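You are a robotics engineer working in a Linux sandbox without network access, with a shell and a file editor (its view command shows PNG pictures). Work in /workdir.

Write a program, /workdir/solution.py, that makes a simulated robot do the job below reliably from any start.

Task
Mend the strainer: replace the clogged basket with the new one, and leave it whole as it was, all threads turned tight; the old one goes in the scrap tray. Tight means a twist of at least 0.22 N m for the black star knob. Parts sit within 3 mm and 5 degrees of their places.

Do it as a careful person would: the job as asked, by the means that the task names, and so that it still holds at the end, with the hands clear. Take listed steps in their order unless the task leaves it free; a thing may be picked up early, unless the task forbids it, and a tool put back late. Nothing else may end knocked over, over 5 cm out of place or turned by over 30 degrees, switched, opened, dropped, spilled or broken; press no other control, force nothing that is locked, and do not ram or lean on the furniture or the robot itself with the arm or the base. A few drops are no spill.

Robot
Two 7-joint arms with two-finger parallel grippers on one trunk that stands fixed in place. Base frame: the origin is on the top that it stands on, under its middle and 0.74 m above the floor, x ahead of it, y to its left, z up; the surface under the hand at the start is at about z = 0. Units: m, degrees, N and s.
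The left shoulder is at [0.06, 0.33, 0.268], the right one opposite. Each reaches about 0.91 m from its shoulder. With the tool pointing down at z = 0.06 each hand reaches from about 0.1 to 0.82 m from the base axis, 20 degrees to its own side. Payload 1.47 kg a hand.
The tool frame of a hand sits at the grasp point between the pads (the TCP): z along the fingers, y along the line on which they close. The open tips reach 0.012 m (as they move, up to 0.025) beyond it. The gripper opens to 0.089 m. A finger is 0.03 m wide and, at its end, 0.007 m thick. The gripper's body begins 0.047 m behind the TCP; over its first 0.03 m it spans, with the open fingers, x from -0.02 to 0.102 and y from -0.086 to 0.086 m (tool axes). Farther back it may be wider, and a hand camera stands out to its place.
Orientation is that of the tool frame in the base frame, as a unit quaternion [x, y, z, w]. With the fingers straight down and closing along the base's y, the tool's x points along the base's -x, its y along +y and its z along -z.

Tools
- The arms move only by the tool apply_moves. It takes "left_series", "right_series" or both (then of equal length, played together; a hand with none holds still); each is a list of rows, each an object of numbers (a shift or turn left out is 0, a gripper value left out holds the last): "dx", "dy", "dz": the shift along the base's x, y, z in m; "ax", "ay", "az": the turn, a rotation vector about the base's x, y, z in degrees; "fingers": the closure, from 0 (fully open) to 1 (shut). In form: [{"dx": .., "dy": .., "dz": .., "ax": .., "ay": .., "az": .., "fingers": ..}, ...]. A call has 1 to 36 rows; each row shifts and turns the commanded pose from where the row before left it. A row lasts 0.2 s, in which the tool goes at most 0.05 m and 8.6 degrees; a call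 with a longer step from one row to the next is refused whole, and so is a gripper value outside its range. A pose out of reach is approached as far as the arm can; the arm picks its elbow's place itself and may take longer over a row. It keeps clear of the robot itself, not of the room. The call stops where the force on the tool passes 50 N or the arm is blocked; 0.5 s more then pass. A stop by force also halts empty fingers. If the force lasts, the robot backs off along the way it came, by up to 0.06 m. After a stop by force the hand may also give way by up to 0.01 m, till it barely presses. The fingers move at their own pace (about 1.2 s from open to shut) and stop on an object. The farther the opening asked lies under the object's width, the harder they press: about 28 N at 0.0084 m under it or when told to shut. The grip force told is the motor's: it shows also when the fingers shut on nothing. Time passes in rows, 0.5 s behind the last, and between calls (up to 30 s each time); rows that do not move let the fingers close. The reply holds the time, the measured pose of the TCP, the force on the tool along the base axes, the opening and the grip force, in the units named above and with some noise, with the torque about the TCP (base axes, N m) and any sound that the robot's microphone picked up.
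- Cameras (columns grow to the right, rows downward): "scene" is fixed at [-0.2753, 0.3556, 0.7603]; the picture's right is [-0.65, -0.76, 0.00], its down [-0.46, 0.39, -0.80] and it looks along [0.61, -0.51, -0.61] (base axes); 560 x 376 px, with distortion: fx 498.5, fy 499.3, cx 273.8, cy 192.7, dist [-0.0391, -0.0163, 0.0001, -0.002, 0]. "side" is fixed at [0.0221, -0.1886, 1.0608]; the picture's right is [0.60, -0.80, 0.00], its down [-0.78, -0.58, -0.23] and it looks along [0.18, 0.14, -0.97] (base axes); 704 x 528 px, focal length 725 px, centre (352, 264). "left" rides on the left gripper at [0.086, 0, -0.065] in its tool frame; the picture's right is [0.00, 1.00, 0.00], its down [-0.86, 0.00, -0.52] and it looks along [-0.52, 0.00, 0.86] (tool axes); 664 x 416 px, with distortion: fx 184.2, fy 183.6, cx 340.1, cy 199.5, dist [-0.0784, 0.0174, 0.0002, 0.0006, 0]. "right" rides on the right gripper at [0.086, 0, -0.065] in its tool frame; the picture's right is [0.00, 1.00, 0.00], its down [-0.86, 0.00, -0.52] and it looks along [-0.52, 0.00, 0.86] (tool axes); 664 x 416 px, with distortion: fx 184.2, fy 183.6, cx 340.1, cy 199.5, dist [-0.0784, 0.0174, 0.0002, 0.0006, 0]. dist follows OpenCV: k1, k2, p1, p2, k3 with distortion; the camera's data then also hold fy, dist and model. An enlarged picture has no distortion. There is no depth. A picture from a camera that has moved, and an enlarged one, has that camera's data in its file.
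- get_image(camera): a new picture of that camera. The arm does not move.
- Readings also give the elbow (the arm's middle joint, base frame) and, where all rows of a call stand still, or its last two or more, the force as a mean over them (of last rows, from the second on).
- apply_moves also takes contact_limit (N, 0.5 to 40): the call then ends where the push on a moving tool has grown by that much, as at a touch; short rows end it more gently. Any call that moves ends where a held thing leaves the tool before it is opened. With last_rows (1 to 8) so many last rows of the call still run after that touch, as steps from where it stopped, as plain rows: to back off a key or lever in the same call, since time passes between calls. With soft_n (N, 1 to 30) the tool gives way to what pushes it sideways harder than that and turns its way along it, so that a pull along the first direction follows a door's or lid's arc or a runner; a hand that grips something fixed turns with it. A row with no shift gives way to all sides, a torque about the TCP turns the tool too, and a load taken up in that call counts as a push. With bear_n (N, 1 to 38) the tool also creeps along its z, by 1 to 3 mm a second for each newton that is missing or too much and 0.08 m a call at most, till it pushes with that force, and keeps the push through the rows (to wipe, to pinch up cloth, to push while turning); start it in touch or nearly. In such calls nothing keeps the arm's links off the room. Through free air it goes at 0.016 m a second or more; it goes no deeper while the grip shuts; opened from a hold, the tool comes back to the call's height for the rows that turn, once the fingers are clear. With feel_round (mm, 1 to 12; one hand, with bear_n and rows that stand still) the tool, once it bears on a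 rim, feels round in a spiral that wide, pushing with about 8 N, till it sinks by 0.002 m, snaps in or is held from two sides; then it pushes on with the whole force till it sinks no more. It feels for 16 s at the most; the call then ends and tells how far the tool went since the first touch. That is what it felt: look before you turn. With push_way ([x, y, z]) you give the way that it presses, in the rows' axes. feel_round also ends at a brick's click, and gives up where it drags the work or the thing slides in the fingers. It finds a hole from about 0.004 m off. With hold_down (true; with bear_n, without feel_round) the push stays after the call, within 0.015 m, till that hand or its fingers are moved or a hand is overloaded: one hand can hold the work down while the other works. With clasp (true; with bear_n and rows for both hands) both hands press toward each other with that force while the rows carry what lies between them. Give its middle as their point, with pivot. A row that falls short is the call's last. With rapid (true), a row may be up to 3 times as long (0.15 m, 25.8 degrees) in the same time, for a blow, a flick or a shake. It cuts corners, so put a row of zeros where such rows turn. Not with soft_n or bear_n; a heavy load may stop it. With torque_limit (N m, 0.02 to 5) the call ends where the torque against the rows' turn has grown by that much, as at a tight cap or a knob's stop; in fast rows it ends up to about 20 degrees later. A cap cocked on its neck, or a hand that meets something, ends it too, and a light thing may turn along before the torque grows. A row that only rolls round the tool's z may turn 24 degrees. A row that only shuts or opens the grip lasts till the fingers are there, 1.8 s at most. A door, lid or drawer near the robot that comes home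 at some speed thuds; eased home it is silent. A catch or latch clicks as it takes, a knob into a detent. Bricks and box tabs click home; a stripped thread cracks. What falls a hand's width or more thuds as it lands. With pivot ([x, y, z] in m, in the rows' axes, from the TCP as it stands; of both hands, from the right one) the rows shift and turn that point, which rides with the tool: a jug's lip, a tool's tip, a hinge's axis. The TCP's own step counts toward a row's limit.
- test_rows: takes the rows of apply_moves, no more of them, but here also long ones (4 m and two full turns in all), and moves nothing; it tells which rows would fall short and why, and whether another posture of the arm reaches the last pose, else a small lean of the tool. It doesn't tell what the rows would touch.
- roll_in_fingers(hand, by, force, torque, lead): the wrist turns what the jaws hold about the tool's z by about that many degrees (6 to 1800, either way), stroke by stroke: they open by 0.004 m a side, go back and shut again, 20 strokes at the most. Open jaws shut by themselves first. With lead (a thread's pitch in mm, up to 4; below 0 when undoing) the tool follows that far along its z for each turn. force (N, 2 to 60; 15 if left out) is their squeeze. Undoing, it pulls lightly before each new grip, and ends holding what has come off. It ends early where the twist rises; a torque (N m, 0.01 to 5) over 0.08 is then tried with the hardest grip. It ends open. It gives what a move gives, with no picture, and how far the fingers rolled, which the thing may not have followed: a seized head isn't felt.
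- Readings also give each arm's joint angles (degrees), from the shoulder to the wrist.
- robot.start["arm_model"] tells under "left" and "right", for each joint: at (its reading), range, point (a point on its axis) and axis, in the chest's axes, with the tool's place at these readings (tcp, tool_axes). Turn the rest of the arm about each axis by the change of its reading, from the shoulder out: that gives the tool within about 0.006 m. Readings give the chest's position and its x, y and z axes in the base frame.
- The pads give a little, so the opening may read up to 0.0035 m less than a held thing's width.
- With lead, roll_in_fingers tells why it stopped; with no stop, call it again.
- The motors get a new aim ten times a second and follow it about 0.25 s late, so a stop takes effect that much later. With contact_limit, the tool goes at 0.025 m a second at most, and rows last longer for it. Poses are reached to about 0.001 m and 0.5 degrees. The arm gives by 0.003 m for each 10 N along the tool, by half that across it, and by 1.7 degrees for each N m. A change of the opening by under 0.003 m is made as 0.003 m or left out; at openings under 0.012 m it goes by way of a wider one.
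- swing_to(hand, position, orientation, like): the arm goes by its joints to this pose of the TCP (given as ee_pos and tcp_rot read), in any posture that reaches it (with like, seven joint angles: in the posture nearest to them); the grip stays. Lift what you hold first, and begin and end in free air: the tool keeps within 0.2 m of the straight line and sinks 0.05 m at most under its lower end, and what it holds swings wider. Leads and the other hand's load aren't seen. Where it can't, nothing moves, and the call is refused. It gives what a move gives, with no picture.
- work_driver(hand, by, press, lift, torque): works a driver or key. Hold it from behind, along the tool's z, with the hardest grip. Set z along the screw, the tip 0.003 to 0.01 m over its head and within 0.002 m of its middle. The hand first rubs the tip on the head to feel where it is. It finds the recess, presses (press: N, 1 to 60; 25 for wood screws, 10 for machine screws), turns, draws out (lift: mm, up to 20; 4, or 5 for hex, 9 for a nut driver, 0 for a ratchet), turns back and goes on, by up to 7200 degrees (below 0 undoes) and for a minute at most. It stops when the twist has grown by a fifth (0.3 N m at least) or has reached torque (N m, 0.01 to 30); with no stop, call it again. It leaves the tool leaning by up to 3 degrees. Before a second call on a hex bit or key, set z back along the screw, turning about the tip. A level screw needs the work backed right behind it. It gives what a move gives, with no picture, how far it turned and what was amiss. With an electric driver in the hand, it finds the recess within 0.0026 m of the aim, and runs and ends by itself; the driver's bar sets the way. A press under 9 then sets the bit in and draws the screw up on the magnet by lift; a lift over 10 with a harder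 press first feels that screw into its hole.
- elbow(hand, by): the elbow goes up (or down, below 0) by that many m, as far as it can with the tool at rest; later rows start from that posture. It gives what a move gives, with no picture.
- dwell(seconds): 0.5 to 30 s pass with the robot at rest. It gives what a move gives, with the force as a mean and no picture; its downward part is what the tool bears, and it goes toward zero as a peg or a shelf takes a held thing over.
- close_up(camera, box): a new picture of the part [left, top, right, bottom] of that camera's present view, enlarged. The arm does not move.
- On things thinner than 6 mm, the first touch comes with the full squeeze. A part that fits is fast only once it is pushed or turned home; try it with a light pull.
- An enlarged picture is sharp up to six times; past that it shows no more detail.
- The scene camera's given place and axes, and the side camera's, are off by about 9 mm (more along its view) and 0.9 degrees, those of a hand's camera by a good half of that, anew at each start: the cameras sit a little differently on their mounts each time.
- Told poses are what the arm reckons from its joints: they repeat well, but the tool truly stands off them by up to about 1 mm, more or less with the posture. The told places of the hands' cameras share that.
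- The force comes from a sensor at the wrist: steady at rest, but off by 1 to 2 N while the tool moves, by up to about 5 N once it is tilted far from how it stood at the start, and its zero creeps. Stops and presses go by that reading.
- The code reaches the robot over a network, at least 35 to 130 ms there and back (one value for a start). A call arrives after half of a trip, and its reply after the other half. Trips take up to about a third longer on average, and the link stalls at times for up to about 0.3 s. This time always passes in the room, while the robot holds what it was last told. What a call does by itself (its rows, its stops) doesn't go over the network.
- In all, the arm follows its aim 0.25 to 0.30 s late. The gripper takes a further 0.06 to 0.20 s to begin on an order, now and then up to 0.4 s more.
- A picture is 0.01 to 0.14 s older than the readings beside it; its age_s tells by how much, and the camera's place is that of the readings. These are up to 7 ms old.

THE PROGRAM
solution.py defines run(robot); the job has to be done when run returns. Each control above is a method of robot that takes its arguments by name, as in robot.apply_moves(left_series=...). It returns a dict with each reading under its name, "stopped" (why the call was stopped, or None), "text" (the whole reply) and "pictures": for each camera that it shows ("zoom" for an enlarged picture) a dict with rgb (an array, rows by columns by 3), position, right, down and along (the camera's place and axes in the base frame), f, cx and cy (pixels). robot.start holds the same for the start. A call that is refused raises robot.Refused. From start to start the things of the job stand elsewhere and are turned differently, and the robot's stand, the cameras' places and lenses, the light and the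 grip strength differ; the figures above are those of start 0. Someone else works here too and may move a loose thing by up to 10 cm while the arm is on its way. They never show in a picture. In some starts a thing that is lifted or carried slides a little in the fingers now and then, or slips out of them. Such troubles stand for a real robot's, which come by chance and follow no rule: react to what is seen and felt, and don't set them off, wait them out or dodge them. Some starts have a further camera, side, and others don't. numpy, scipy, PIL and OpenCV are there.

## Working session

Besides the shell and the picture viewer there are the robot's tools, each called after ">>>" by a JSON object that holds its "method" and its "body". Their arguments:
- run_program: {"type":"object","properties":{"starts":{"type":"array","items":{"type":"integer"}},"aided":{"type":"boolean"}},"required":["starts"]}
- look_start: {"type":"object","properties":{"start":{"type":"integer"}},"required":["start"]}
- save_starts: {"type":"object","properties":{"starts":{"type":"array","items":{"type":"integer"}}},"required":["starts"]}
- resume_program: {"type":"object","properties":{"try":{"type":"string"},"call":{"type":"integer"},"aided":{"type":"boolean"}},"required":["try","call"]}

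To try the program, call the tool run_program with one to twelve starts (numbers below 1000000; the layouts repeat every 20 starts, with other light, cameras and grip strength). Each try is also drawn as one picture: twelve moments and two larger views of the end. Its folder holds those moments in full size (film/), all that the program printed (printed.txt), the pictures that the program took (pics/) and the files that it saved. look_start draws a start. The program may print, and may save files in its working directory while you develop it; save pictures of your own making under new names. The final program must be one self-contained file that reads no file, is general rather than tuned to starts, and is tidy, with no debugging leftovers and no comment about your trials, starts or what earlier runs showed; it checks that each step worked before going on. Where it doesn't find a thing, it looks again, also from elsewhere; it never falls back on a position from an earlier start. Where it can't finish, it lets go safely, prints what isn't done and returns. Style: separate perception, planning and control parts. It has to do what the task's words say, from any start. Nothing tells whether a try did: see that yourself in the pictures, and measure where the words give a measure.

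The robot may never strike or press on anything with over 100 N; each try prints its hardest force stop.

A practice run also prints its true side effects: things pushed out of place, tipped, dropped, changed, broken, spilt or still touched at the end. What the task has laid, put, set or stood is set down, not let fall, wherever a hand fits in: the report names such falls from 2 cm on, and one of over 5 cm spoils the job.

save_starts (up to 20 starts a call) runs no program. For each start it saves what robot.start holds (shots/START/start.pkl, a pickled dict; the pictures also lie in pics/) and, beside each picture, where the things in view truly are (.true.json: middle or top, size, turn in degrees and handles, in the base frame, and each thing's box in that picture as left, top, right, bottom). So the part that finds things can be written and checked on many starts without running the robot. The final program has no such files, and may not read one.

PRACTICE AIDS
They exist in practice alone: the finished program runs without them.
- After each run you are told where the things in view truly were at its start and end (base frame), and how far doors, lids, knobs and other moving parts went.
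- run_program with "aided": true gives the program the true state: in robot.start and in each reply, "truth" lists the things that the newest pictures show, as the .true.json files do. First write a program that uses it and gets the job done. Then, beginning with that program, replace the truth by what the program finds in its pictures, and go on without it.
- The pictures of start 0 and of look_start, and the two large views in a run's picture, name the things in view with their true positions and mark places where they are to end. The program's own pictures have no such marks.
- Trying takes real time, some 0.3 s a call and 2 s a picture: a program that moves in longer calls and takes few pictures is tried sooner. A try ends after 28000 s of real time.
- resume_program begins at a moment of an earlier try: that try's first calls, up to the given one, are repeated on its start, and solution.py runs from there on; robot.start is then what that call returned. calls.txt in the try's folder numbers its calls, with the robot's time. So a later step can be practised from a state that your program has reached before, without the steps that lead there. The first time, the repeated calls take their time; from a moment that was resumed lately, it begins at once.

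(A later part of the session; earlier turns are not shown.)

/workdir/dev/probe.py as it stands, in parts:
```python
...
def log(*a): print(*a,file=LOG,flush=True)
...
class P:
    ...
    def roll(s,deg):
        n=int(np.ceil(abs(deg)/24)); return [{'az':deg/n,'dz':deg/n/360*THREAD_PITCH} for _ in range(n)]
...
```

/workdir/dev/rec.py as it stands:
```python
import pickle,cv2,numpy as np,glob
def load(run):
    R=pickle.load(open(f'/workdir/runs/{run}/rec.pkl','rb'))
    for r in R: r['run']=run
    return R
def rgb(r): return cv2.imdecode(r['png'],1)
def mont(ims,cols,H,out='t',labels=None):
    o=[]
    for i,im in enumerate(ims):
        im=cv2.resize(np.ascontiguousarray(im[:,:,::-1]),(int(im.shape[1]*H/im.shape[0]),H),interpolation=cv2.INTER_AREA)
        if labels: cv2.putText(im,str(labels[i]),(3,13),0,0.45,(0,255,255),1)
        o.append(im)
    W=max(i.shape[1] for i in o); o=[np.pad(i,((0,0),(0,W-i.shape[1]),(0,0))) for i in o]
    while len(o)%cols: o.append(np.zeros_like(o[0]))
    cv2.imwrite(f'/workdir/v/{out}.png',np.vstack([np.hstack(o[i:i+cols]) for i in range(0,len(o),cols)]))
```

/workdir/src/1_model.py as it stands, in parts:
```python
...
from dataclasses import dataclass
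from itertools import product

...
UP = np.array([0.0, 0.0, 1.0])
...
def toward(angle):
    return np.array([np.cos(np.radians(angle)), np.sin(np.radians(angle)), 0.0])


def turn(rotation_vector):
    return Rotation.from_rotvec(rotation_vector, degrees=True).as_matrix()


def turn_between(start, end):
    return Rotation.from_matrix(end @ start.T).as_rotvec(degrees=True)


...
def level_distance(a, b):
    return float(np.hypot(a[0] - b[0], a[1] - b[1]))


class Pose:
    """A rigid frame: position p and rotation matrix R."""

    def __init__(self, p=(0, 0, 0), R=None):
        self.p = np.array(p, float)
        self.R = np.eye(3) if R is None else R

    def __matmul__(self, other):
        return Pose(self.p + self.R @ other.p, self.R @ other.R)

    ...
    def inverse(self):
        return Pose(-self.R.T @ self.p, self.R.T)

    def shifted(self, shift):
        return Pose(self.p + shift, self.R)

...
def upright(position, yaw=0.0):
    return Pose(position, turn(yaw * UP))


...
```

View /workdir/v/t.png

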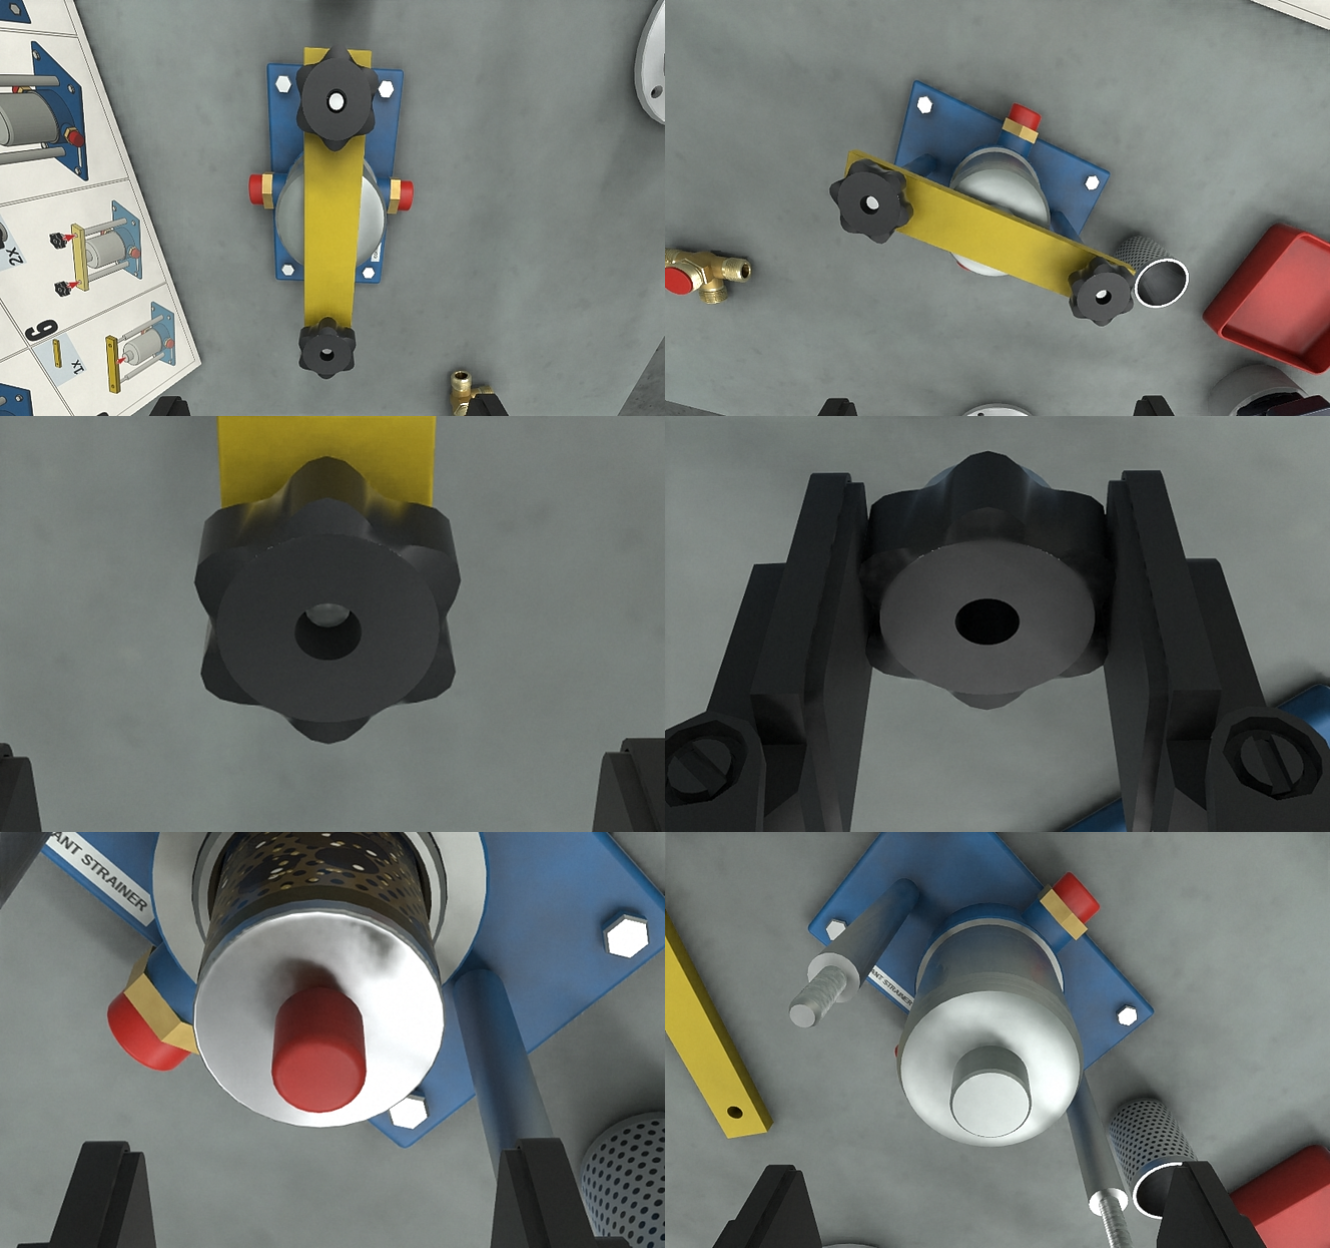

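```bash
cd /workdir/src
cat > 2a_shapes.py <<'E'


# ----------------------------------------------------------------------------------------------
# Perception: what the things look like
# ----------------------------------------------------------------------------------------------

ANY, BLACK, GREY, MESH, BROWN, RED, YELLOW, BLUE = range(8)
SAMPLE_STEP = 0.008


def subdivide(corners):
    """Points along a polyline, with the number of the stretch that each but the last begins."""
    points, stretches = [], []
    for i, (a, b) in enumerate(zip(corners[:-1], corners[1:])):
        count = int(np.ceil(np.linalg.norm(b - a) / SAMPLE_STEP))
        points += [a + (b - a) * k / count for k in range(count)]
        stretches += [i] * count
    return np.array(points + [corners[-1]]), np.array(stretches)


def unit(vectors):
    return vectors / np.maximum(np.linalg.norm(vectors, axis=-1, keepdims=True), 1e-12)


class Solid:
    """A convex body: an outline swept along a profile of (radius, z, colour from there on).

    It holds samples of its faces and of the edges between them, and its bounding planes.
    """

    def __init__(self, profile, outline=None, at=Pose()):
        if outline is None:
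            outline = np.array([toward(a) for a in np.arange(0, 360, 10)])
        corners = np.array([row[:2] for row in profile])
        levels, stretches = subdivide(corners)
        grid = at(levels[:, :1, None] / corners[:, 0].max() * 0 + levels[:, :1, None] * outline
                  + levels[:, 1:, None] * UP)
        beside = np.roll(grid, -1, axis=1)
        normals = unit(np.cross(beside[1:] - grid[:-1], grid[1:] - beside[:-1]))
        middles = (grid[1:] + grid[:-1] + beside[1:] + beside[:-1]) / 4
        colours = np.array([profile[i][2] for i in stretches])[:, None] + np.zeros(len(outline), int)
        areas = np.linalg.norm(np.cross(beside[1:] - grid[:-1], grid[1:] - beside[:-1]), axis=-1) / 2
        self.faces = np.dstack([middles, normals, colours, areas]).reshape(-1, 8)
        rings = np.dstack([(grid + beside)[1:-1] / 2, (beside - grid)[1:-1], normals[:-1], normals[1:],
                           colours[:-1] != colours[1:]])
        ribs = np.dstack([(grid[1:] + grid[:-1]) / 2, grid[1:] - grid[:-1], normals,
                          np.roll(normals, 1, axis=1), 0 * colours])
        self.edges = np.vstack([rings.reshape(-1, 13), ribs.reshape(-1, 13)])
        bend = np.sum(self.edges[:, 6:9] * self.edges[:, 9:12], axis=1)
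        self.edges[bend < np.cos(np.radians(40)), 12] = 1
        self.edges = self.edges[(bend < 0.9999) | (self.edges[:, 12] > 0)]
        planes = np.dstack([normals, np.sum(normals * middles, axis=-1)]).reshape(-1, 4)
        self.planes = planes[np.unique(planes.round(5), axis=0, return_index=True)[1]]

    def hides(self, points, eye):
        """Whether the body stands between each point and the eye."""
        normals, offsets = self.planes[:, :3], self.planes[:, 3] - 2e-4
        outside = points @ normals.T - offsets
        change = normals @ eye - offsets - outside
        crossing = -outside / np.where(np.abs(change) < 1e-12, 1e-12, change)
        enters = np.where(change < 0, crossing, 0).max(axis=1)
        leaves = np.where(change >= 0, crossing, 1).min(axis=1)
        return enters < leaves


def drum(radius, low, high, colour, x=0.0, y=0.0):
    return Solid([(0, low, colour), (radius, low, colour), (radius, high, colour), (0, high)],
                 at=Pose([x, y, 0]))


def block(length, width, low, high, colour, x=0.0, y=0.0):
    corners = np.array([(1, -1, 0), (1, 1, 0), (-1, 1, 0), (-1, -1, 0), (1, -1, 0)]) * [length / 2, width / 2, 0]
    half = min(length, width) / 2
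    return Solid([(0, low, colour), (half, low, colour), (half, high, colour), (0, high)],
                 subdivide(corners)[0][:-1] / half, Pose([x, y, 0]))


class Shape:
    """A thing made of solids."""

    def __init__(self, *solids):
        self.solids = solids
        self.edges = np.vstack([solid.edges for solid in solids])
        self.faces = np.vstack([solid.faces for solid in solids])
        self.middle = (self.edges[:, :3].min(axis=0) + self.edges[:, :3].max(axis=0)) / 2
        self.reach = np.linalg.norm(self.edges[:, :3] - self.middle, axis=1).max()

    def hides(self, points, eye):
        return np.any([solid.hides(points, eye) for solid in self.solids], axis=0)

    def visible_edges(self, eye, count):
        """About so many points, evenly spread on the edges that the eye sees, with directions."""
        sight = eye - self.edges[:, :3]
        one = np.sum(sight * self.edges[:, 6:9], axis=1) > 0
        other = np.sum(sight * self.edges[:, 9:12], axis=1) > 0
        edges = self.edges[(one != other) | (one & (self.edges[:, 12] > 0))]
        edges = edges[~self.hides(edges[:, :3], eye)]
        lengths = np.linalg.norm(np.cross(edges[:, 3:6], unit(eye - edges[:, :3])), axis=1)
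        chosen, within = spread(lengths, count)
        return edges[chosen, :3] + within[:, None] * edges[chosen, 3:6], unit(edges[chosen, 3:6])

    def visible_faces(self, eye, count):
        """About so many points on the coloured faces that the eye sees, with their colours."""
        facing = np.sum(unit(eye - self.faces[:, :3]) * self.faces[:, 3:6], axis=1)
        faces = self.faces[spread(self.faces[:, 7] * facing * (facing > 0.3) * (self.faces[:, 6] != ANY),
                                  2 * count)[0]]
        faces = faces[~self.hides(faces[:, :3], eye)]
        return faces[:, :3], faces[:, 6].astype(int)


def spread(sizes, count):
    """Even steps through a row of pieces: the piece each falls in, and where (-0.5 to 0.5)."""
    ends = np.cumsum(sizes)
    if len(ends) == 0 or ends[-1] == 0:
        return np.zeros(0, int), np.zeros(0)
    marks = (np.arange(count) + 0.5) * ends[-1] / count
    pieces = np.searchsorted(ends, marks)
    return pieces, 0.5 - (ends[pieces] - marks) / sizes[pieces]
E
sed -i 's|grid = at(levels\[:, :1, None\] / corners\[:, 0\].max() \* 0 + levels\[:, :1, None\] \* outline|grid = at(levels[:, :1, None] * outline|' 2a_shapes.py
python3 - <<'E'
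s=open('2a_shapes.py').read()
s=s.replace("""grid = at(levels[:, :1, None] * outline
                  + levels[:, 1:, None] * UP)""","grid = at(levels[:, :1, None] * outline + levels[:, 1:, None] * UP)")
open('2a_shapes.py','w').write(s)
E
cat > 2c_views.py <<'E'


# ----------------------------------------------------------------------------------------------
# Perception: pictures, and matching shapes to them
# ----------------------------------------------------------------------------------------------

def ramp(value, low, high):
    return np.clip((value - low) / (high - low), 0, 1)


class Lens:
    """What is known of a hand camera: the error of its mount, and the table's colour in it."""

    def __init__(self):
        self.mount = Pose()
        self.table_colour = None


class View:
    """A picture from a hand camera, with the hand as it stood in it."""

    def __init__(self, picture, lens, tool, gap, shrink=1.0):
        self.source = (picture, lens, tool, gap)
        self.lens, self.tool = lens, tool
        self.hand = hand_shape(round(gap, 3))
        axes = np.column_stack([picture['right'], picture['down'], picture['along']])
        self.told = Pose(picture['position'], Rotation.from_matrix(axes).as_matrix())
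        full = np.asarray(picture['rgb'], np.float32)
        self.size = np.round(np.array(full.shape[1::-1]) / shrink).astype(int)
        self.rgb = cv2.resize(full, self.size, interpolation=cv2.INTER_AREA)
        scale = self.size / np.array(full.shape[1::-1])
        self.focal = np.array([picture['f'], picture.get('fy', picture['f'])]) * scale
        self.centre = (np.array([picture['cx'], picture['cy']]) + PIXEL_SHIFT + 0.5) * scale - 0.5
        self.distortion = picture.get('dist', np.zeros(5))

    @property
    def camera(self):
        return self.told @ self.lens.mount

    def coarse(self, point, resolution):
        """The same view with pixels of at least that size (m) at the point."""
        return View(*self.source, shrink=max(1.0, resolution / self.pixel_size(point)))

    def pixel_size(self, point):
        return max(self.camera.inverse()(point)[2], 0.02) / self.focal[0]

    def project(self, points, camera=None):
        local = (camera or self.camera).inverse()(points)
        depth = np.maximum(local[..., 2], 1e-3)
        x, y = local[..., 0] / depth, local[..., 1] / depth
        k1, k2, p1, p2, k3 = self.distortion
        r2 = np.minimum(x * x + y * y, 6.0)
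        gain = 1 + r2 * (k1 + r2 * (k2 + r2 * k3))
        bent = [x * gain + 2 * p1 * x * y + p2 * (r2 + 2 * x * x),
                y * gain + p1 * (r2 + 2 * y * y) + 2 * p2 * x * y]
        return np.stack(bent, axis=-1) * self.focal + self.centre

    def inside(self, pixels):
        return np.all((pixels >= 1) & (pixels <= self.size - 2), axis=-1)

    def read(self, image, pixels, *layer):
        """The image's values at these pixels; zero outside it."""
        u, v = np.moveaxis(np.clip(np.rint(pixels), 0, self.size - 1).astype(int), -1, 0)
        return image[(v, u) + layer] * self.inside(pixels)

    def shows(self, points, others=()):
        """Whether each point is in the picture and hidden neither by the hand nor by others."""
        clear = self.inside(self.project(points))
        for shape, pose in [(self.hand, self.tool), *others]:
            into = pose.inverse()
            clear &= ~shape.hides(into(points), into(self.camera.p))
        return clear

    @cached_property
    def tones(self):
        """Logarithmic colour, in which an edge counts alike in light and in shade."""
        return np.log(cv2.GaussianBlur(self.rgb, (0, 0), 0.7) + 15)

    @cached_property
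    def slopes(self):
        """The strength of the edge at each pixel, and its doubled direction scaled by that."""
        gx, gy = (cv2.Sobel(self.tones, cv2.CV_32F, *order) / 8 for order in ((1, 0), (0, 1)))
        xx, yy, xy = (np.mean(pair, axis=2) for pair in (gx * gx, gy * gy, gx * gy))
        return np.dstack([xx + yy, xx - yy, 2 * xy])

    @cached_property
    def grain(self):
        return max(np.sqrt(np.percentile(self.slopes[..., 0], 30)), 0.002)

    @cached_property
    def edge_field(self):
        return cv2.GaussianBlur(self.slopes[..., 1:] / (self.slopes[..., :1] + (3 * self.grain) ** 2), (0, 0), 0.8)

    @cached_property
    def shades(self):
        """Colour relative to the table's."""
        table = self.lens.table_colour
        if table is None:
            table = np.median(self.rgb[:self.size[1] // 2], axis=(0, 1))
        return (cv2.GaussianBlur(self.rgb, (0, 0), 0.8) + 4) / (table + 4)

    @cached_property
    def colours(self):
        """For each colour, from 0 to 1, how well each pixel agrees with it."""
        r, g, b = np.moveaxis(self.shades, -1, 0)
        plain = ramp(self.shades.max(axis=2) / self.shades.min(axis=2), 1.55, 1.25)
        rough = np.sqrt(cv2.GaussianBlur(self.slopes[..., 0], (0, 0), 1.5)) / self.grain
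        maps = {ANY: np.ones_like(r),
                BLACK: ramp((r + g + b) / 3, 0.8, 0.6) * ramp(b / r, 1.7, 1.4),
                GREY: plain * ramp(g, 0.3, 0.5),
                MESH: plain * ramp(rough, 1.5, 3.5),
                BROWN: ramp(r / b, 1.05, 1.3) * ramp(g, 0.95, 0.75) * ramp(r / g, 2.0, 1.6),
                RED: ramp(r / g, 1.25, 1.6),
                YELLOW: ramp(g / b, 1.3, 1.8) * ramp(r / g, 1.6, 1.35),
                BLUE: ramp(b / r, 1.2, 1.5)}
        return np.dstack([maps[colour] for colour in sorted(maps)])


def edge_samples(shape, pose, view, others, count):
    """The shape's edge points in sight (its own frame), and their normals in the picture."""
    points, directions = shape.visible_edges(pose.inverse()(view.camera.p), count)
    clear = view.shows(pose(points), others)
    points, directions = points[clear], directions[clear]
    along = unit(view.project(pose(points + 1e-4 * directions)) - view.project(pose(points)))
    return points, along[:, ::-1] * [1, -1]


def likeness(shape, pose, view, shifts, others=(), count=80):
    """How well the picture shows the shape at each shift from the pose: about 0 to 1."""
    points, normals = edge_samples(shape, pose, view, others, count)
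    if len(points) < count / 4:
        return np.zeros(len(shifts))
    pixels = view.project(pose(points) + shifts[:, None])
    agreement = (view.read(view.edge_field, pixels, 0) * (normals[:, 0] ** 2 - normals[:, 1] ** 2)
                 + view.read(view.edge_field, pixels, 1) * 2 * normals[:, 0] * normals[:, 1])
    edges = agreement.sum(axis=1) / max(len(points), 0.6 * count)
    spots, colours = shape.visible_faces(pose.inverse()(view.camera.p), count // 3)
    clear = view.shows(pose(spots), others)
    if not clear.any():
        return edges / 2
    pixels = view.project(pose(spots[clear]) + shifts[:, None])
    return edges * view.read(view.colours, pixels, colours[clear]).mean(axis=1)


def nearest_edges(view, pixels, normals, span):
    """Along each normal, the offset of the best edge within the span (pixels), and its weight."""
    steps = np.arange(-np.ceil(span) - 2, np.ceil(span) + 2.1, 0.5)
    lines = pixels[:, None] + steps[:, None] * normals[:, None]
    tones = 0
    for side in (-1.5, 0, 1.5):
        spots = (lines + side * normals[:, None, ::-1] * [1, -1]).astype(np.float32)
        tones = tones + cv2.remap(view.tones, spots, None, cv2.INTER_LINEAR, borderMode=cv2.BORDER_REPLICATE) / 3
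    slope = np.sqrt(np.mean((tones[:, 2:] - tones[:, :-2]) ** 2, axis=2))
    before, here, after = slope[:, :-2], slope[:, 1:-1], slope[:, 2:]
    strength = here ** 2 / (here ** 2 + (3 * view.grain) ** 2)
    merit = (here >= before) * (here > after) * strength * here ** 0.3 * np.exp(-(steps[2:-2] / span) ** 2)
    best = (np.arange(len(pixels)), merit.argmax(axis=1))
    peak = 0.25 * (after - before)[best] / np.maximum((2 * here - before - after)[best], 1e-9)
    return steps[2:-2][best[1]] + np.clip(peak, -0.25, 0.25), strength[best] * (merit[best] > 0)


def nudged(pose, change, centre=(0, 0, 0)):
    """The pose shifted by change[:3] and turned by change[3:] about a point, all in its own frame."""
    rotation = turn(change[3:])
    return pose @ Pose(change[:3] + centre - rotation @ centre, rotation)


def fit_edges(shape, views, posed, doubts, spans, others=(), count=240):
    """Finds the unknowns with which the shape's edges fall on those of the pictures.

    posed(unknowns, view) gives the poses of the shape and of the camera. The unknowns are
    expected to be zero within doubts. The edges are sought within the spans (m), one after another.
    """
    scaled = np.zeros(len(doubts))
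    for span in spans:
        matches = []
        for view in views:
            pose, camera = posed(scaled * doubts, view)
            apparent = view.camera @ camera.inverse() @ pose
            points, normals = edge_samples(shape, apparent, view, others, count)
            if len(points):
                size = view.pixel_size(apparent(shape.middle))
                pixels = view.project(apparent(points))
                offsets, weights = nearest_edges(view, pixels, normals, max(span / size, 1.5))
                matches.append((view, points, normals, pixels + offsets[:, None] * normals, weights, size))
        if not matches:
            break

        def misses(values):
            rows = []
            for view, points, normals, targets, _, size in matches:
                pose, camera = posed(values * doubts, view)
                rows.append(size * np.sum((view.project(pose(points), camera) - targets) * normals, axis=1))
            return np.concatenate(rows)

        for _ in range(3):
            miss = misses(scaled)
            slope = np.column_stack([misses(scaled + 1e-2 * step) - miss for step in np.eye(len(doubts))]) / 1e-2
            weights = np.concatenate([match[4] for match in matches]) / (1 + (2.5 * miss / span) ** 2) / EDGE_NOISE ** 2
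            scaled -= np.linalg.solve(slope.T @ (slope * weights[:, None]) + np.eye(len(doubts)),
                                      slope.T @ (weights * miss) + scaled)
    return scaled * doubts
E
cat > 2b_models.py <<'E'


def knob_solids(x=0.0, z=0.0):
    core = [(0, z + 0.009, BLACK), (0.0137, z + 0.009, BLACK), (0.0137, z + 0.022, BLACK), (0.004, z + 0.022, ANY), (0, z + 0.022)]
    lobes = [drum(0.0055, z + 0.009, z + 0.020, BLACK, x + 0.012 * toward(a)[0], 0.012 * toward(a)[1]) for a in range(0, 360, 60)]
    return [drum(0.009, z, z + 0.009, ANY, x), Solid(core, at=Pose([x, 0, 0])), *lobes]


@cache
def hand_shape(gap):
    tip = np.interp(gap, *FINGER_TIPS)
    solids = [block(0.06, 0.19, -0.11, -0.044, ANY)]
    for side in (-1, 1):
        solids += [block(0.033, 0.013, -0.03, tip + 0.002, ANY, y=side * (gap / 2 + 0.006)),
                   block(0.036, 0.04, -0.05, tip - 0.035, ANY, y=side * (gap / 2 + 0.022))]
    return Shape(*solids)


PIXEL_SHIFT = 0.0
EDGE_NOISE = 0.0015
FINGER_TIPS = ([0.035, 0.055, 0.089], [0.025, 0.0223, 0.012])
E
cd ..; sed -i 's/^from itertools import product/from functools import cache, cached_property\nfrom itertools import product/' src/1_model.py
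cat > dev/eng.py <<'E'
import sys,glob,time; sys.path.insert(0,'/workdir/dev')
exec(''.join(open(f).read() for f in sorted(glob.glob('/workdir/src/[12]*.py'))),globals())
from rec import *
np.set_printoptions(precision=4,suppress=True,linewidth=200)
def view(r,lens):
    return View(dict(r['pic'],rgb=rgb(r)),lens,Pose(r['pos'],Rotation.from_quat(r['quat']).as_matrix()),r['gap'])
def overlay(v,shape,pose,others=(),n=400,im=None,k=1):
    if im is None: im=cv2.resize(v.rgb.astype(np.uint8),None,fx=k,fy=k,interpolation=cv2.INTER_CUBIC)
    p,_=edge_samples(shape,pose,v,others,n)
    for u in v.project(pose(p)): cv2.circle(im,tuple(int(round(c)) for c in (u+0.5)*k-0.5),0 if k<2 else 1,(0,255,0),-1)
    return im
def tr(r,name,near=None):
    L=[t for t in r['truth'] if name in t['name'] and 'centre' in t]
    return min(L,key=lambda t:0 if near is None else np.linalg.norm(np.array(t['centre'])-near)) if L else None
RUNS=sorted(g.split('/')[-1] for g in glob.glob('/workdir/runs/012_*'))
E
cat > dev/t1.py <<'E'
from eng import *
def mk(d):
    return Shape(block(d['pl'],d['pw'],0,d['ph'],BLUE),block(0.168,0.03,0.152,0.164,YELLOW),drum(0.035,0.044,0.13,GREY),drum(0.04,0.008,0.04,BLUE),*[drum(0.007,0.008,0.15,ANY,x) for x in(-.064,.064)],*knob_solids(-.064,.164),*knob_solids(.064,.164))
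S=mk(dict(pl=.18,pw=.11,ph=.008)); ims=[]
for run in RUNS[4:5]:
    R=load(run); lens=Lens(); V=[view(r,lens) for r in R if r['label']=='cal_z']; b=tr(R[0],'bar'); site=upright([*b['centre'][:2],0],b['yaw'])
    t=time.time()
    u=fit_edges(S,V,lambda u,v:(site,nudged(v.told,u)),np.array([.005]*3+[.6]*3),[.008,.005,.003,.002,.001,.001]); print(u,time.time()-t)
    lens.mount=nudged(Pose(),u)
    ims+=[overlay(v,S,site,k=2,n=900)[50:800,300:1050] for v in V]
mont(ims,3,650)
E
cd dev; python3 t1.py
```

```text
[ 0.0005  0.0052 -0.0106  0.3433  0.3751  0.2754] 0.31458544731140137
```

View /workdir/v/t.png

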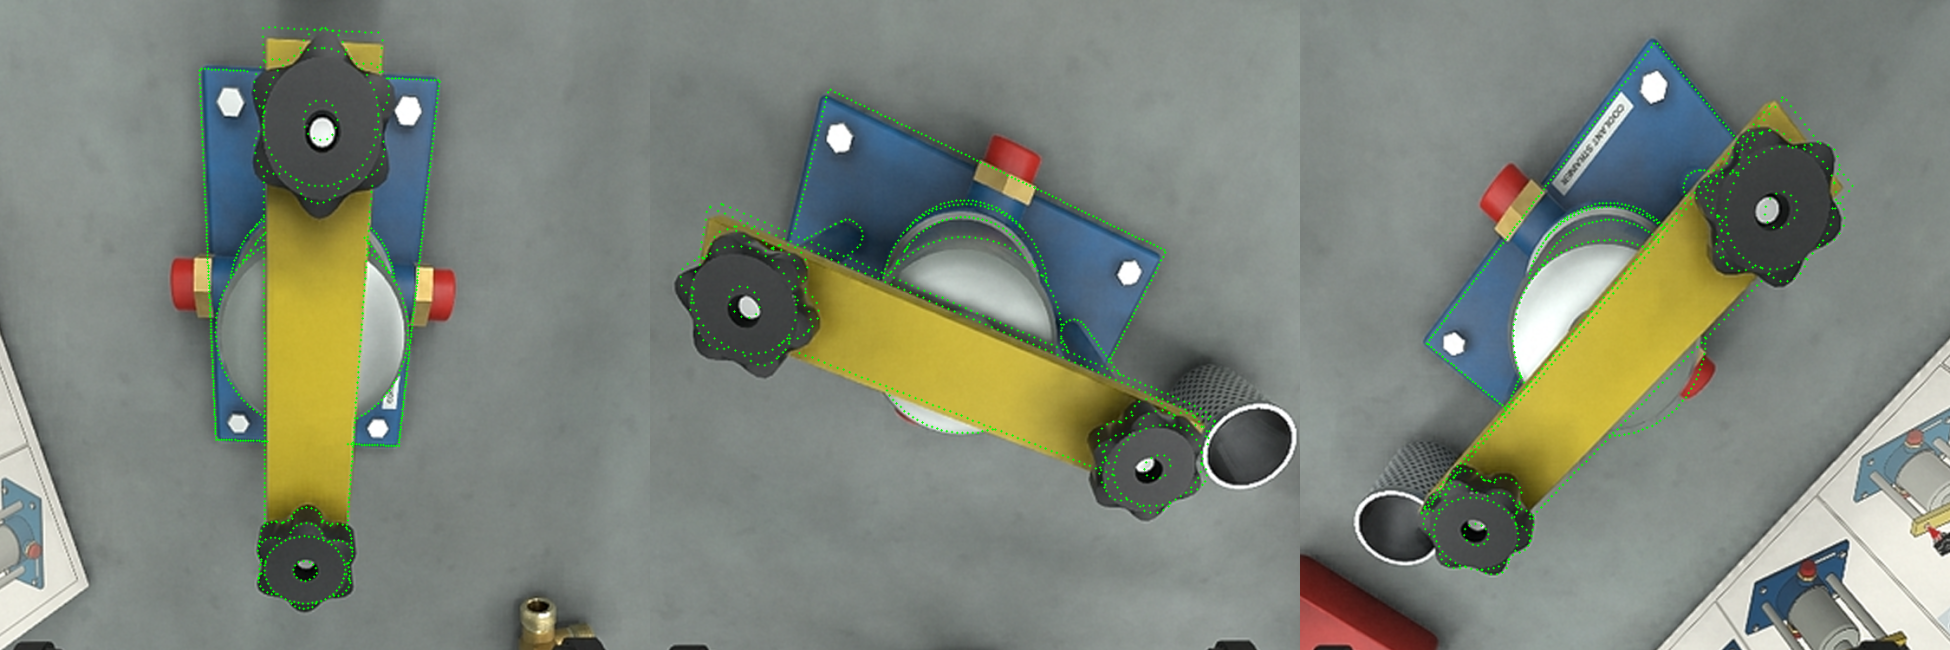

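```bash
cd /workdir/dev; cat >> eng.py <<'E'
def grid(*axes): return np.array(list(product(*axes)),float)
def calib(S,V,site,lens,spans=(.003,.002,.001,.001),free=(.003,.003,1e-6,1e-6,1e-6,1.)):
    a=np.arange(-.016,.0161,.002); sh=grid(a,a,a); A=[];b=[]
    for v in V:
        c=v.coarse(site.p+UP*.1,.001); sc=likeness(S,site,c,sh,count=160); b.append(sh[sc.argmax()]); A.append(np.c_[np.eye(3)[:,:2],-v.camera.R])
    u=np.linalg.lstsq(np.vstack(A),np.hstack(b),rcond=None)[0]
    m=lens.mount@Pose(u[2:]); site=site.shifted([*u[:2],0])
    lens.mount=m
    u=fit_edges(S,V,lambda u,v:(nudged(site,u[6:]),nudged(v.told@m,u[:6])),np.array([.005]*3+[.6]*3+list(free)),spans,count=500)
    lens.mount=nudged(m,u[:6]); return nudged(site,u[6:])
def mstr(m): return np.r_[m.p*1000,turn_between(np.eye(3),m.R)].round(2)
E
cat > t1.py <<'E'
from eng import *
S0=Shape(block(0.168,0.03,0.152,0.164,YELLOW),*knob_solids(-.064,.164),*knob_solids(.064,.164))
def mk(d):
    return Shape(block(d['pl'],d['pw'],0,d['ph'],BLUE),block(0.168,0.03,0.152,0.164,YELLOW),drum(0.035,0.044,0.13,GREY),drum(0.04,0.008,0.04,BLUE),*[drum(0.007,0.008,0.15,ANY,x) for x in(-.064,.064)],*knob_solids(-.064,.164),*knob_solids(.064,.164))
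S=mk(dict(pl=.18,pw=.11,ph=.008)); ims=[]
for run in RUNS:
    R=load(run); lens=Lens(); V=[view(r,lens) for r in R if r['label']=='cal_z']; b=tr(R[0],'bar'); site=upright([*b['centre'][:2],0],b['yaw'])
    s=calib(S0,V,site,lens); print(run,mstr(lens.mount),mstr(site.inverse()@s))
    if run==RUNS[4]: ims+=[overlay(v,S,s,k=2,n=900)[50:800,300:1050] for v in V]
mont(ims,3,650)
E
python3 t1.py
```

```text
012_start100 [-2.55  0.13  1.48  0.44 -0.15 -0.22] [-1.47 -0.74 -0.   -0.   -0.   -0.3 ]
012_start101 [ 1.83  2.53 -6.42  0.76 -0.33 -0.3 ] [ 0.01 -1.31 -0.   -0.   -0.   -0.14]
012_start102 [-1.55  2.66  3.78  0.87  0.03  0.01] [-0.69 -0.26 -0.   -0.   -0.   -0.07]
012_start103 [-4.65  5.4   8.76  0.89  0.01  0.09] [-0.59  0.5  -0.   -0.    0.    0.18]
012_start105 [  3.4    6.29 -13.43   0.57  -0.08  -0.01] [-0.39 -1.41 -0.   -0.    0.    0.06]
012_start107 [ 4.6   2.67  0.52  0.65 -0.15 -0.01] [ 0.43  0.58 -0.   -0.   -0.    0.2 ]
012_start108 [ -4.74   9.67 -14.21   0.98   0.04   0.18] [-0.41 -0.56 -0.   -0.    0.    0.35]
012_start110 [-6.19 -3.76  3.86  0.6   0.26  0.24] [-1.42  0.29 -0.    0.   -0.    0.07]
012_start111 [ 0.94  7.97 -6.6   0.75 -0.04  0.03] [ 0.5  -0.47 -0.    0.    0.    0.12]
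012_start114 [ 1.45  3.95 -1.63  0.76  0.02 -0.  ] [ 0.77  0.84 -0.   -0.   -0.   -0.03]
012_start116 [-0.96 -0.07 -8.69  0.07 -0.33 -0.17] [-0.11  0.51  0.   -0.   -0.    0.18]
012_start118 [-2.95  3.03  1.84  0.4   0.07  0.12] [ 1.04 -0.49  0.   -0.    0.    0.17]
```

View /workdir/v/t.png

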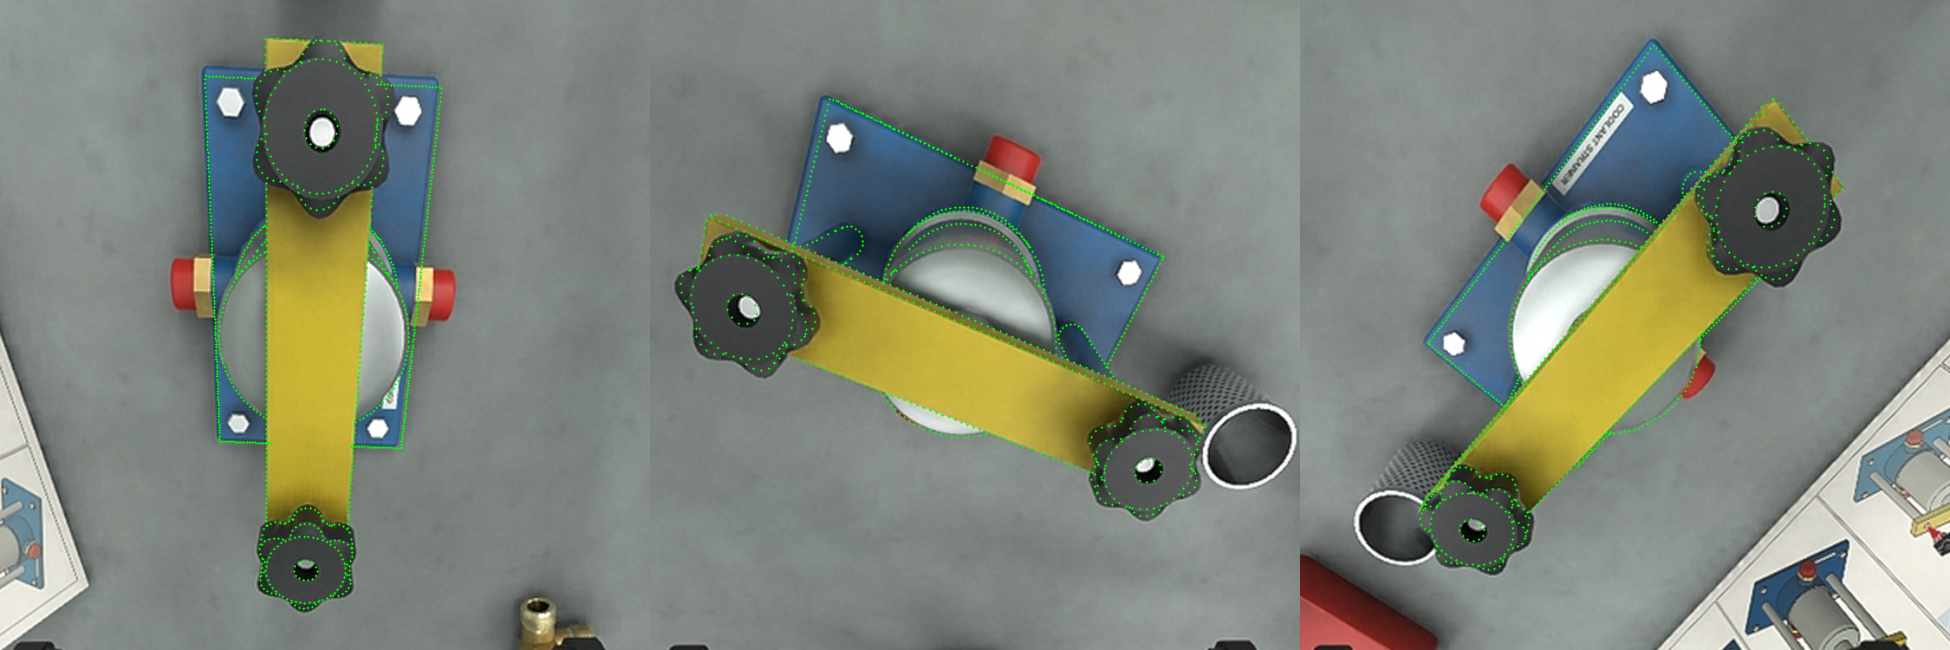

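```bash
cd /workdir/dev; cat > dims.py <<'E'
from eng import *
import json
D0=dict(pl=.1801,pw=.1101,ph=.0079,rb=.0401,zb=.0401,rp=.0071,zp=.1501,bx=.0761,by=.041,br=.0061,bz=.0131,
 bl=.1679,bw=.0301,kd=.0125,kr=.0061,k0=.0091,k1=.0201,kc=.0139,kt=.0221,kb=.0041,kh=.0091,
 R1=.0351,h1=.0799,R2=.0271,h2=.0941,ro=.0121,ro2=.0111,ho=.1071,
 pr=.0231,p1=.0139,p2=.0169,pm=.0191,hr=.0079,hz=.0331,hr2=.0061,
 sr=.0231,si=.0211,hole=.0049)
def parts(d):
    def knob(x=0,z=0):
        core=[(0,z+d['k0'],BLACK),(d['kc'],z+d['k0'],BLACK),(d['kc'],z+d['kt'],BLACK),(d['kb'],z+d['kt'],ANY),(0,z+d['kt'])]
        return [drum(d['kh'],z,z+d['k0'],ANY,x),Solid(core,at=Pose([x,0,0]))]+[drum(d['kr'],z+d['k0'],z+d['k1'],BLACK,x+d['kd']*toward(a)[0],d['kd']*toward(a)[1]) for a in range(0,360,60)]
    def bell(z=0):
        R1,R2,h1,h2=d['R1'],d['R2'],d['h1'],d['h2']
        arc=[(R2+(R1-R2)*np.cos(a),z+h1+(h2-h1)*np.sin(a),GREY) for a in np.radians([0,30,60,90])]
        return [Solid([(0,z,GREY),(R1,z,GREY)]+arc+[(0,z+h2)]),Solid([(0,z+h2,GREY),(d['ro'],z+h2,GREY),(d['ro'],z+d['ho'],ANY),(d['ro2'],z+.108,GREY),(0,z+.108)])]
    def plug(z=0): return [drum(d['pm'],z,z+d['p1'],ANY),drum(d['pr'],z+d['p1'],z+d['p2'],GREY),Solid([(0,z+d['p2'],RED),(d['hr'],z+d['p2'],RED),(d['hr'],z+d['hz'],RED),(d['hr']*.92,z+d['hz']*.3+.035*.7,RED),(d['hr2'],z+.035,RED),(0,z+.035)])]
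    def basket(z=0): return [Solid([(0,z,GREY),(d['sr'],z,MESH),(d['sr'],z+.0719,GREY),(d['si'],z+.0719,ANY),(0,z+.0719)])]
    def bar(z=0): return [block(d['bl'],d['bw'],z,z+.012,YELLOW)]
    base=lambda:[block(d['pl'],d['pw'],0,d['ph'],BLUE),drum(d['rb'],d['ph'],d['zb'],BLUE),*[drum(d['rp'],d['ph'],d['zp'],ANY,x) for x in(-.064,.064)],*[drum(d['br'],d['ph'],d['bz'],GREY,x*d['bx'],y*d['by']) for x in(-1,1) for y in(-1,1)]]
    holes=lambda:[Solid([(0,.011,YELLOW),(.008,.011,YELLOW),(.008,.012,YELLOW),(d['hole'],.012,ANY),(0,.012)],at=Pose([x,0,0])) for x in(-.064,.064)]
    return dict(whole=lambda:Shape(*base(),*bar(.152),*bell(.044),*knob(-.064,.164),*knob(.064,.164)),
      sbell=lambda:Shape(*base(),*bell(.044)),splug=lambda:Shape(*base(),*basket(.03),*plug(.088)),
      knob=lambda:Shape(*knob()),bell=lambda:Shape(*bell()),plug=lambda:Shape(*plug()),basket=lambda:Shape(*basket()),bar=lambda:Shape(*bar()))
def shapes(d): return {k:f() for k,f in parts(d).items()}
def samples(shape,pose,v,count):
    eye=pose.inverse()(v.camera.p); E=shape.edges; sight=eye-E[:,:3]
    one=np.sum(sight*E[:,6:9],1)>0; other=np.sum(sight*E[:,9:12],1)>0
    idx=np.nonzero((one!=other)|(one&(E[:,12]>0)))[0]; idx=idx[~shape.hides(E[idx,:3],eye)]
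    c,w=spread(np.linalg.norm(np.cross(E[idx,3:6],unit(eye-E[idx,:3])),axis=1),count); idx=idx[c]
    p=E[idx,:3]+w[:,None]*E[idx,3:6]; ok=v.shows(pose(p)); idx,w,p=idx[ok],w[ok],p[ok]
    al=unit(v.project(pose(p+1e-4*unit(E[idx,3:6])))-v.project(pose(p))); return idx,w,al[:,::-1]*[1,-1]
if __name__=='__main__':
    d=dict(D0); names=list(d); SH=shapes(d); runs=[]
    KIND={'first knob':('knob','knob',.011),'second knob':('knob','knob',.011),'bar':('bar','bar',.006),'bell':('bell','bell',.054),'plug':('plug','magnet',.0175),'new basket':('basket','new',.036)}
    for run in RUNS[1:11]:
        R=load(run); lens=Lens(); V=[view(r,lens) for r in R if r['label']=='cal_z']; b=tr(R[0],'bar'); site=upright([*b['centre'][:2],0],b['yaw'])
        s=calib(SH['whole'],V,site,lens); obs=[(v,'whole',0) for v in V]; poses=[s]; first=set()
        for r in R:
            if r['label']=='hover_z' and r['part'] not in first:
                first.add(r['part'])
                k={'first knob':'whole','bell':'sbell','plug':'splug'}.get(r['part'])
                if k: obs.append((view(r,lens),k,0))
        for i,r in enumerate(R[:-1]):
            if r['label']=='hover_z' and r['part'] in KIND and R[i+1]['label']=='pre_z':
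                k,nm,h=KIND[r['part']]; t=tr(r,nm,np.array(r['pos'])); t2=tr(R[i+1],nm,np.array(r['pos']))
                if t and t2 and t['centre'][2]<.06 and t['centre']==t2['centre'] and level_distance(t['centre'],r['pos'])<.004:
                    poses.append(upright([*t['centre'][:2],0],t['yaw'])); obs+=[(view(r,lens),k,len(poses)-1),(view(R[i+1],lens),k,len(poses)-1)]
        for v,_,_ in obs: v.tones; v.grain; del v.slopes; v.rgb=v.rgb.astype(np.uint8)
        runs.append(dict(run=run,lens=lens,obs=obs,poses=poses,site=site,p0=list(poses)))
    for it,span in enumerate([.003,.003,.002,.002,.0015,.001,.001,.0007,.0007]):
        SH=shapes(d); dS={}
        for n in names:
            for k,s2 in shapes(dict(d,**{n:d[n]+1e-7})).items():
                if s2.edges.shape==SH[k].edges.shape:
                    e=(s2.edges[:,:6]-SH[k].edges[:,:6])/1e-7
                    if np.abs(e).max()>1e-3: dS[n,k]=e
        nd=len(names); H=np.eye(nd)/.003**2; g=np.array([d[n]-D0[n] for n in names])/.003**2; keep=[]
        for q in runs:
            nl=6+3*len(q['poses']); J=[];r_=[];W=[]
            for v,k,pi in q['obs']:
                S=SH[k]; pose=q['poses'][pi]; idx,w,nor=samples(S,pose,v,400 if pi==0 else 200)
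                if not len(idx): continue
                P=S.edges[idx,:3]+w[:,None]*S.edges[idx,3:6]; size=v.pixel_size(pose(S.middle)); px=v.project(pose(P))
                off,wt=nearest_edges(v,px,nor,max(span/size,1.5)); j=np.zeros((len(P),nd+nl)); f=lambda a:size*np.sum((a-px)*nor,1)
                for i,n in enumerate(names):
                    if (n,k) in dS: e=dS[n,k]; j[:,i]=f(v.project(pose(P+1e-5*(e[idx,:3]+w[:,None]*e[idx,3:6]))))/1e-5
                for i,st in enumerate(np.eye(6)*1e-5): j[:,nd+i]=f(v.project(pose(P),nudged(v.camera,st)))/1e-5
                for i,a in enumerate((0,1,5)): j[:,nd+6+3*pi+i]=f(v.project(nudged(pose,np.eye(6)[a]*1e-5)(P)))/1e-5
                m=-off*size; J.append(j); r_.append(m); W.append(wt/(1+(2.5*m/span)**2)/.001**2)
            J,r_,W=np.vstack(J),np.hstack(r_),np.hstack(W); A=J.T@(J*W[:,None]); b=J.T@(W*r_)
            A[nd:,nd:]+=np.diag(1/np.array([.01]*3+[1]*3+[.003,.003,5]*len(q['poses']))**2)
            Ai=np.linalg.inv(A[nd:,nd:]); H+=A[:nd,:nd]-A[:nd,nd:]@Ai@A[nd:,:nd]; g+=b[:nd]-A[:nd,nd:]@Ai@b[nd:]; keep.append((Ai,A[nd:,:nd],b[nd:])); q['res']=np.median(np.abs(r_))
        step=-np.linalg.solve(H,g)
        for n,s in zip(names,step): d[n]+=s
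        for q,(Ai,B,b) in zip(runs,keep):
            u=-Ai@(b+B@step); q['lens'].mount=nudged(q['lens'].mount,u[:6]); q['poses']=[nudged(p,np.array([a[0],a[1],0,0,0,a[2]])) for p,a in zip(q['poses'],u[6:].reshape(-1,3))]
        print(it,np.abs(step).max(),flush=True)
    print({n:round(d[n]*1000,2) for n in names}); json.dump(d,open('dims.json','w'))
    for q in runs: print(q['run'],mstr(q['lens'].mount),mstr(q['site'].inverse()@q['poses'][0])[[0,1,5]],round(q['res']*1000,3),np.abs([p.p-p0.p for p,p0 in zip(q['poses'],q['p0'])]).max().round(4))
    pickle.dump({q['run']:(q['lens'].mount.p,q['lens'].mount.R) for q in runs},open('mounts.pkl','wb'))
    SH=shapes(d); q=runs[3]; mont([overlay(v,SH[k],q['poses'][pi],n=500)[:,90:574] for v,k,pi in q['obs']][2:18],4,416)
E
time python3 dims.py
```

```text
0 0.0033151329743948865
1 0.0011194262374721949
2 0.0005197074872717968
3 0.0004937834921602608
4 0.0004280024491772719
5 0.00038909636840549254
6 0.000364012980270119
7 0.00047398267213623395
8 0.0007228601441991656
{'pl': np.float64(181.24), 'pw': np.float64(109.32), 'ph': np.float64(9.65), 'rb': np.float64(39.27), 'zb': np.float64(43.91), 'rp': np.float64(7.42), 'zp': np.float64(152.11), 'bx': np.float64(78.23), 'by': np.float64(41.01), 'br': np.float64(5.77), 'bz': np.float64(14.01), 'bl': np.float64(167.53), 'bw': np.float64(29.91), 'kd': np.float64(13.05), 'kr': np.float64(5.6), 'k0': np.float64(8.97), 'k1': np.float64(20.95), 'kc': np.float64(14.56), 'kt': np.float64(22.01), 'kb': np.float64(4.24), 'kh': np.float64(11.28), 'R1': np.float64(36.0), 'h1': np.float64(79.66), 'R2': np.float64(22.33), 'h2': np.float64(93.62), 'ro': np.float64(13.0), 'ro2': np.float64(13.0), 'ho': np.float64(108.03), 'pr': np.float64(22.67), 'p1': np.float64(13.09), 'p2': np.float64(17.81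), 'pm': np.float64(18.55), 'hr': np.float64(7.88), 'hz': np.float64(33.42), 'hr2': np.float64(6.1), 'sr': np.float64(23.08), 'si': np.float64(20.98), 'hole': np.float64(4.9)}
012_start101 [-0.03 -0.01 -7.53  0.02  0.09  0.05] [-0.04 -1.49 -0.34] 0.21 0.0015
012_start102 [-2.06 -0.15  2.33  0.01  0.15  0.02] [-0.84 -0.39  0.01] 0.161 0.001
012_start103 [-1.99  3.34  7.86  0.25 -0.67 -0.21] [-0.71  0.33  0.09] 0.186 0.0012
012_start105 [  1.21   3.84 -14.18  -0.08   0.31   0.67] [-0.31 -1.41 -0.38] 0.158 0.0024
012_start107 [ 6.46  0.21 -0.35 -0.06 -0.82  0.26] [ 0.3   0.51 -0.3 ] 0.172 0.0011
012_start108 [ -5.04   6.64 -15.12   0.18   0.03   0.58] [-0.58 -0.69  0.07] 0.168 0.0011
012_start110 [-4.51 -6.91  2.78 -0.32 -0.22  0.32] [-1.21  0.39 -0.14] 0.156 0.0014
012_start111 [-0.14  4.67 -8.18 -0.2   0.21  0.17] [ 0.39 -0.36  0.06] 0.217 0.0009
012_start114 [ 0.38  0.5  -3.03 -0.26  0.32 -0.  ] [0.66 0.81 0.09] 0.148 0.0016
012_start116 [-3.19 -0.14 -8.25  0.09  0.25 -0.11] [-0.14  0.48  0.38] 0.187 0.0012
real	0m33.772s
user	0m50.898s
sys	0m1.055s
```

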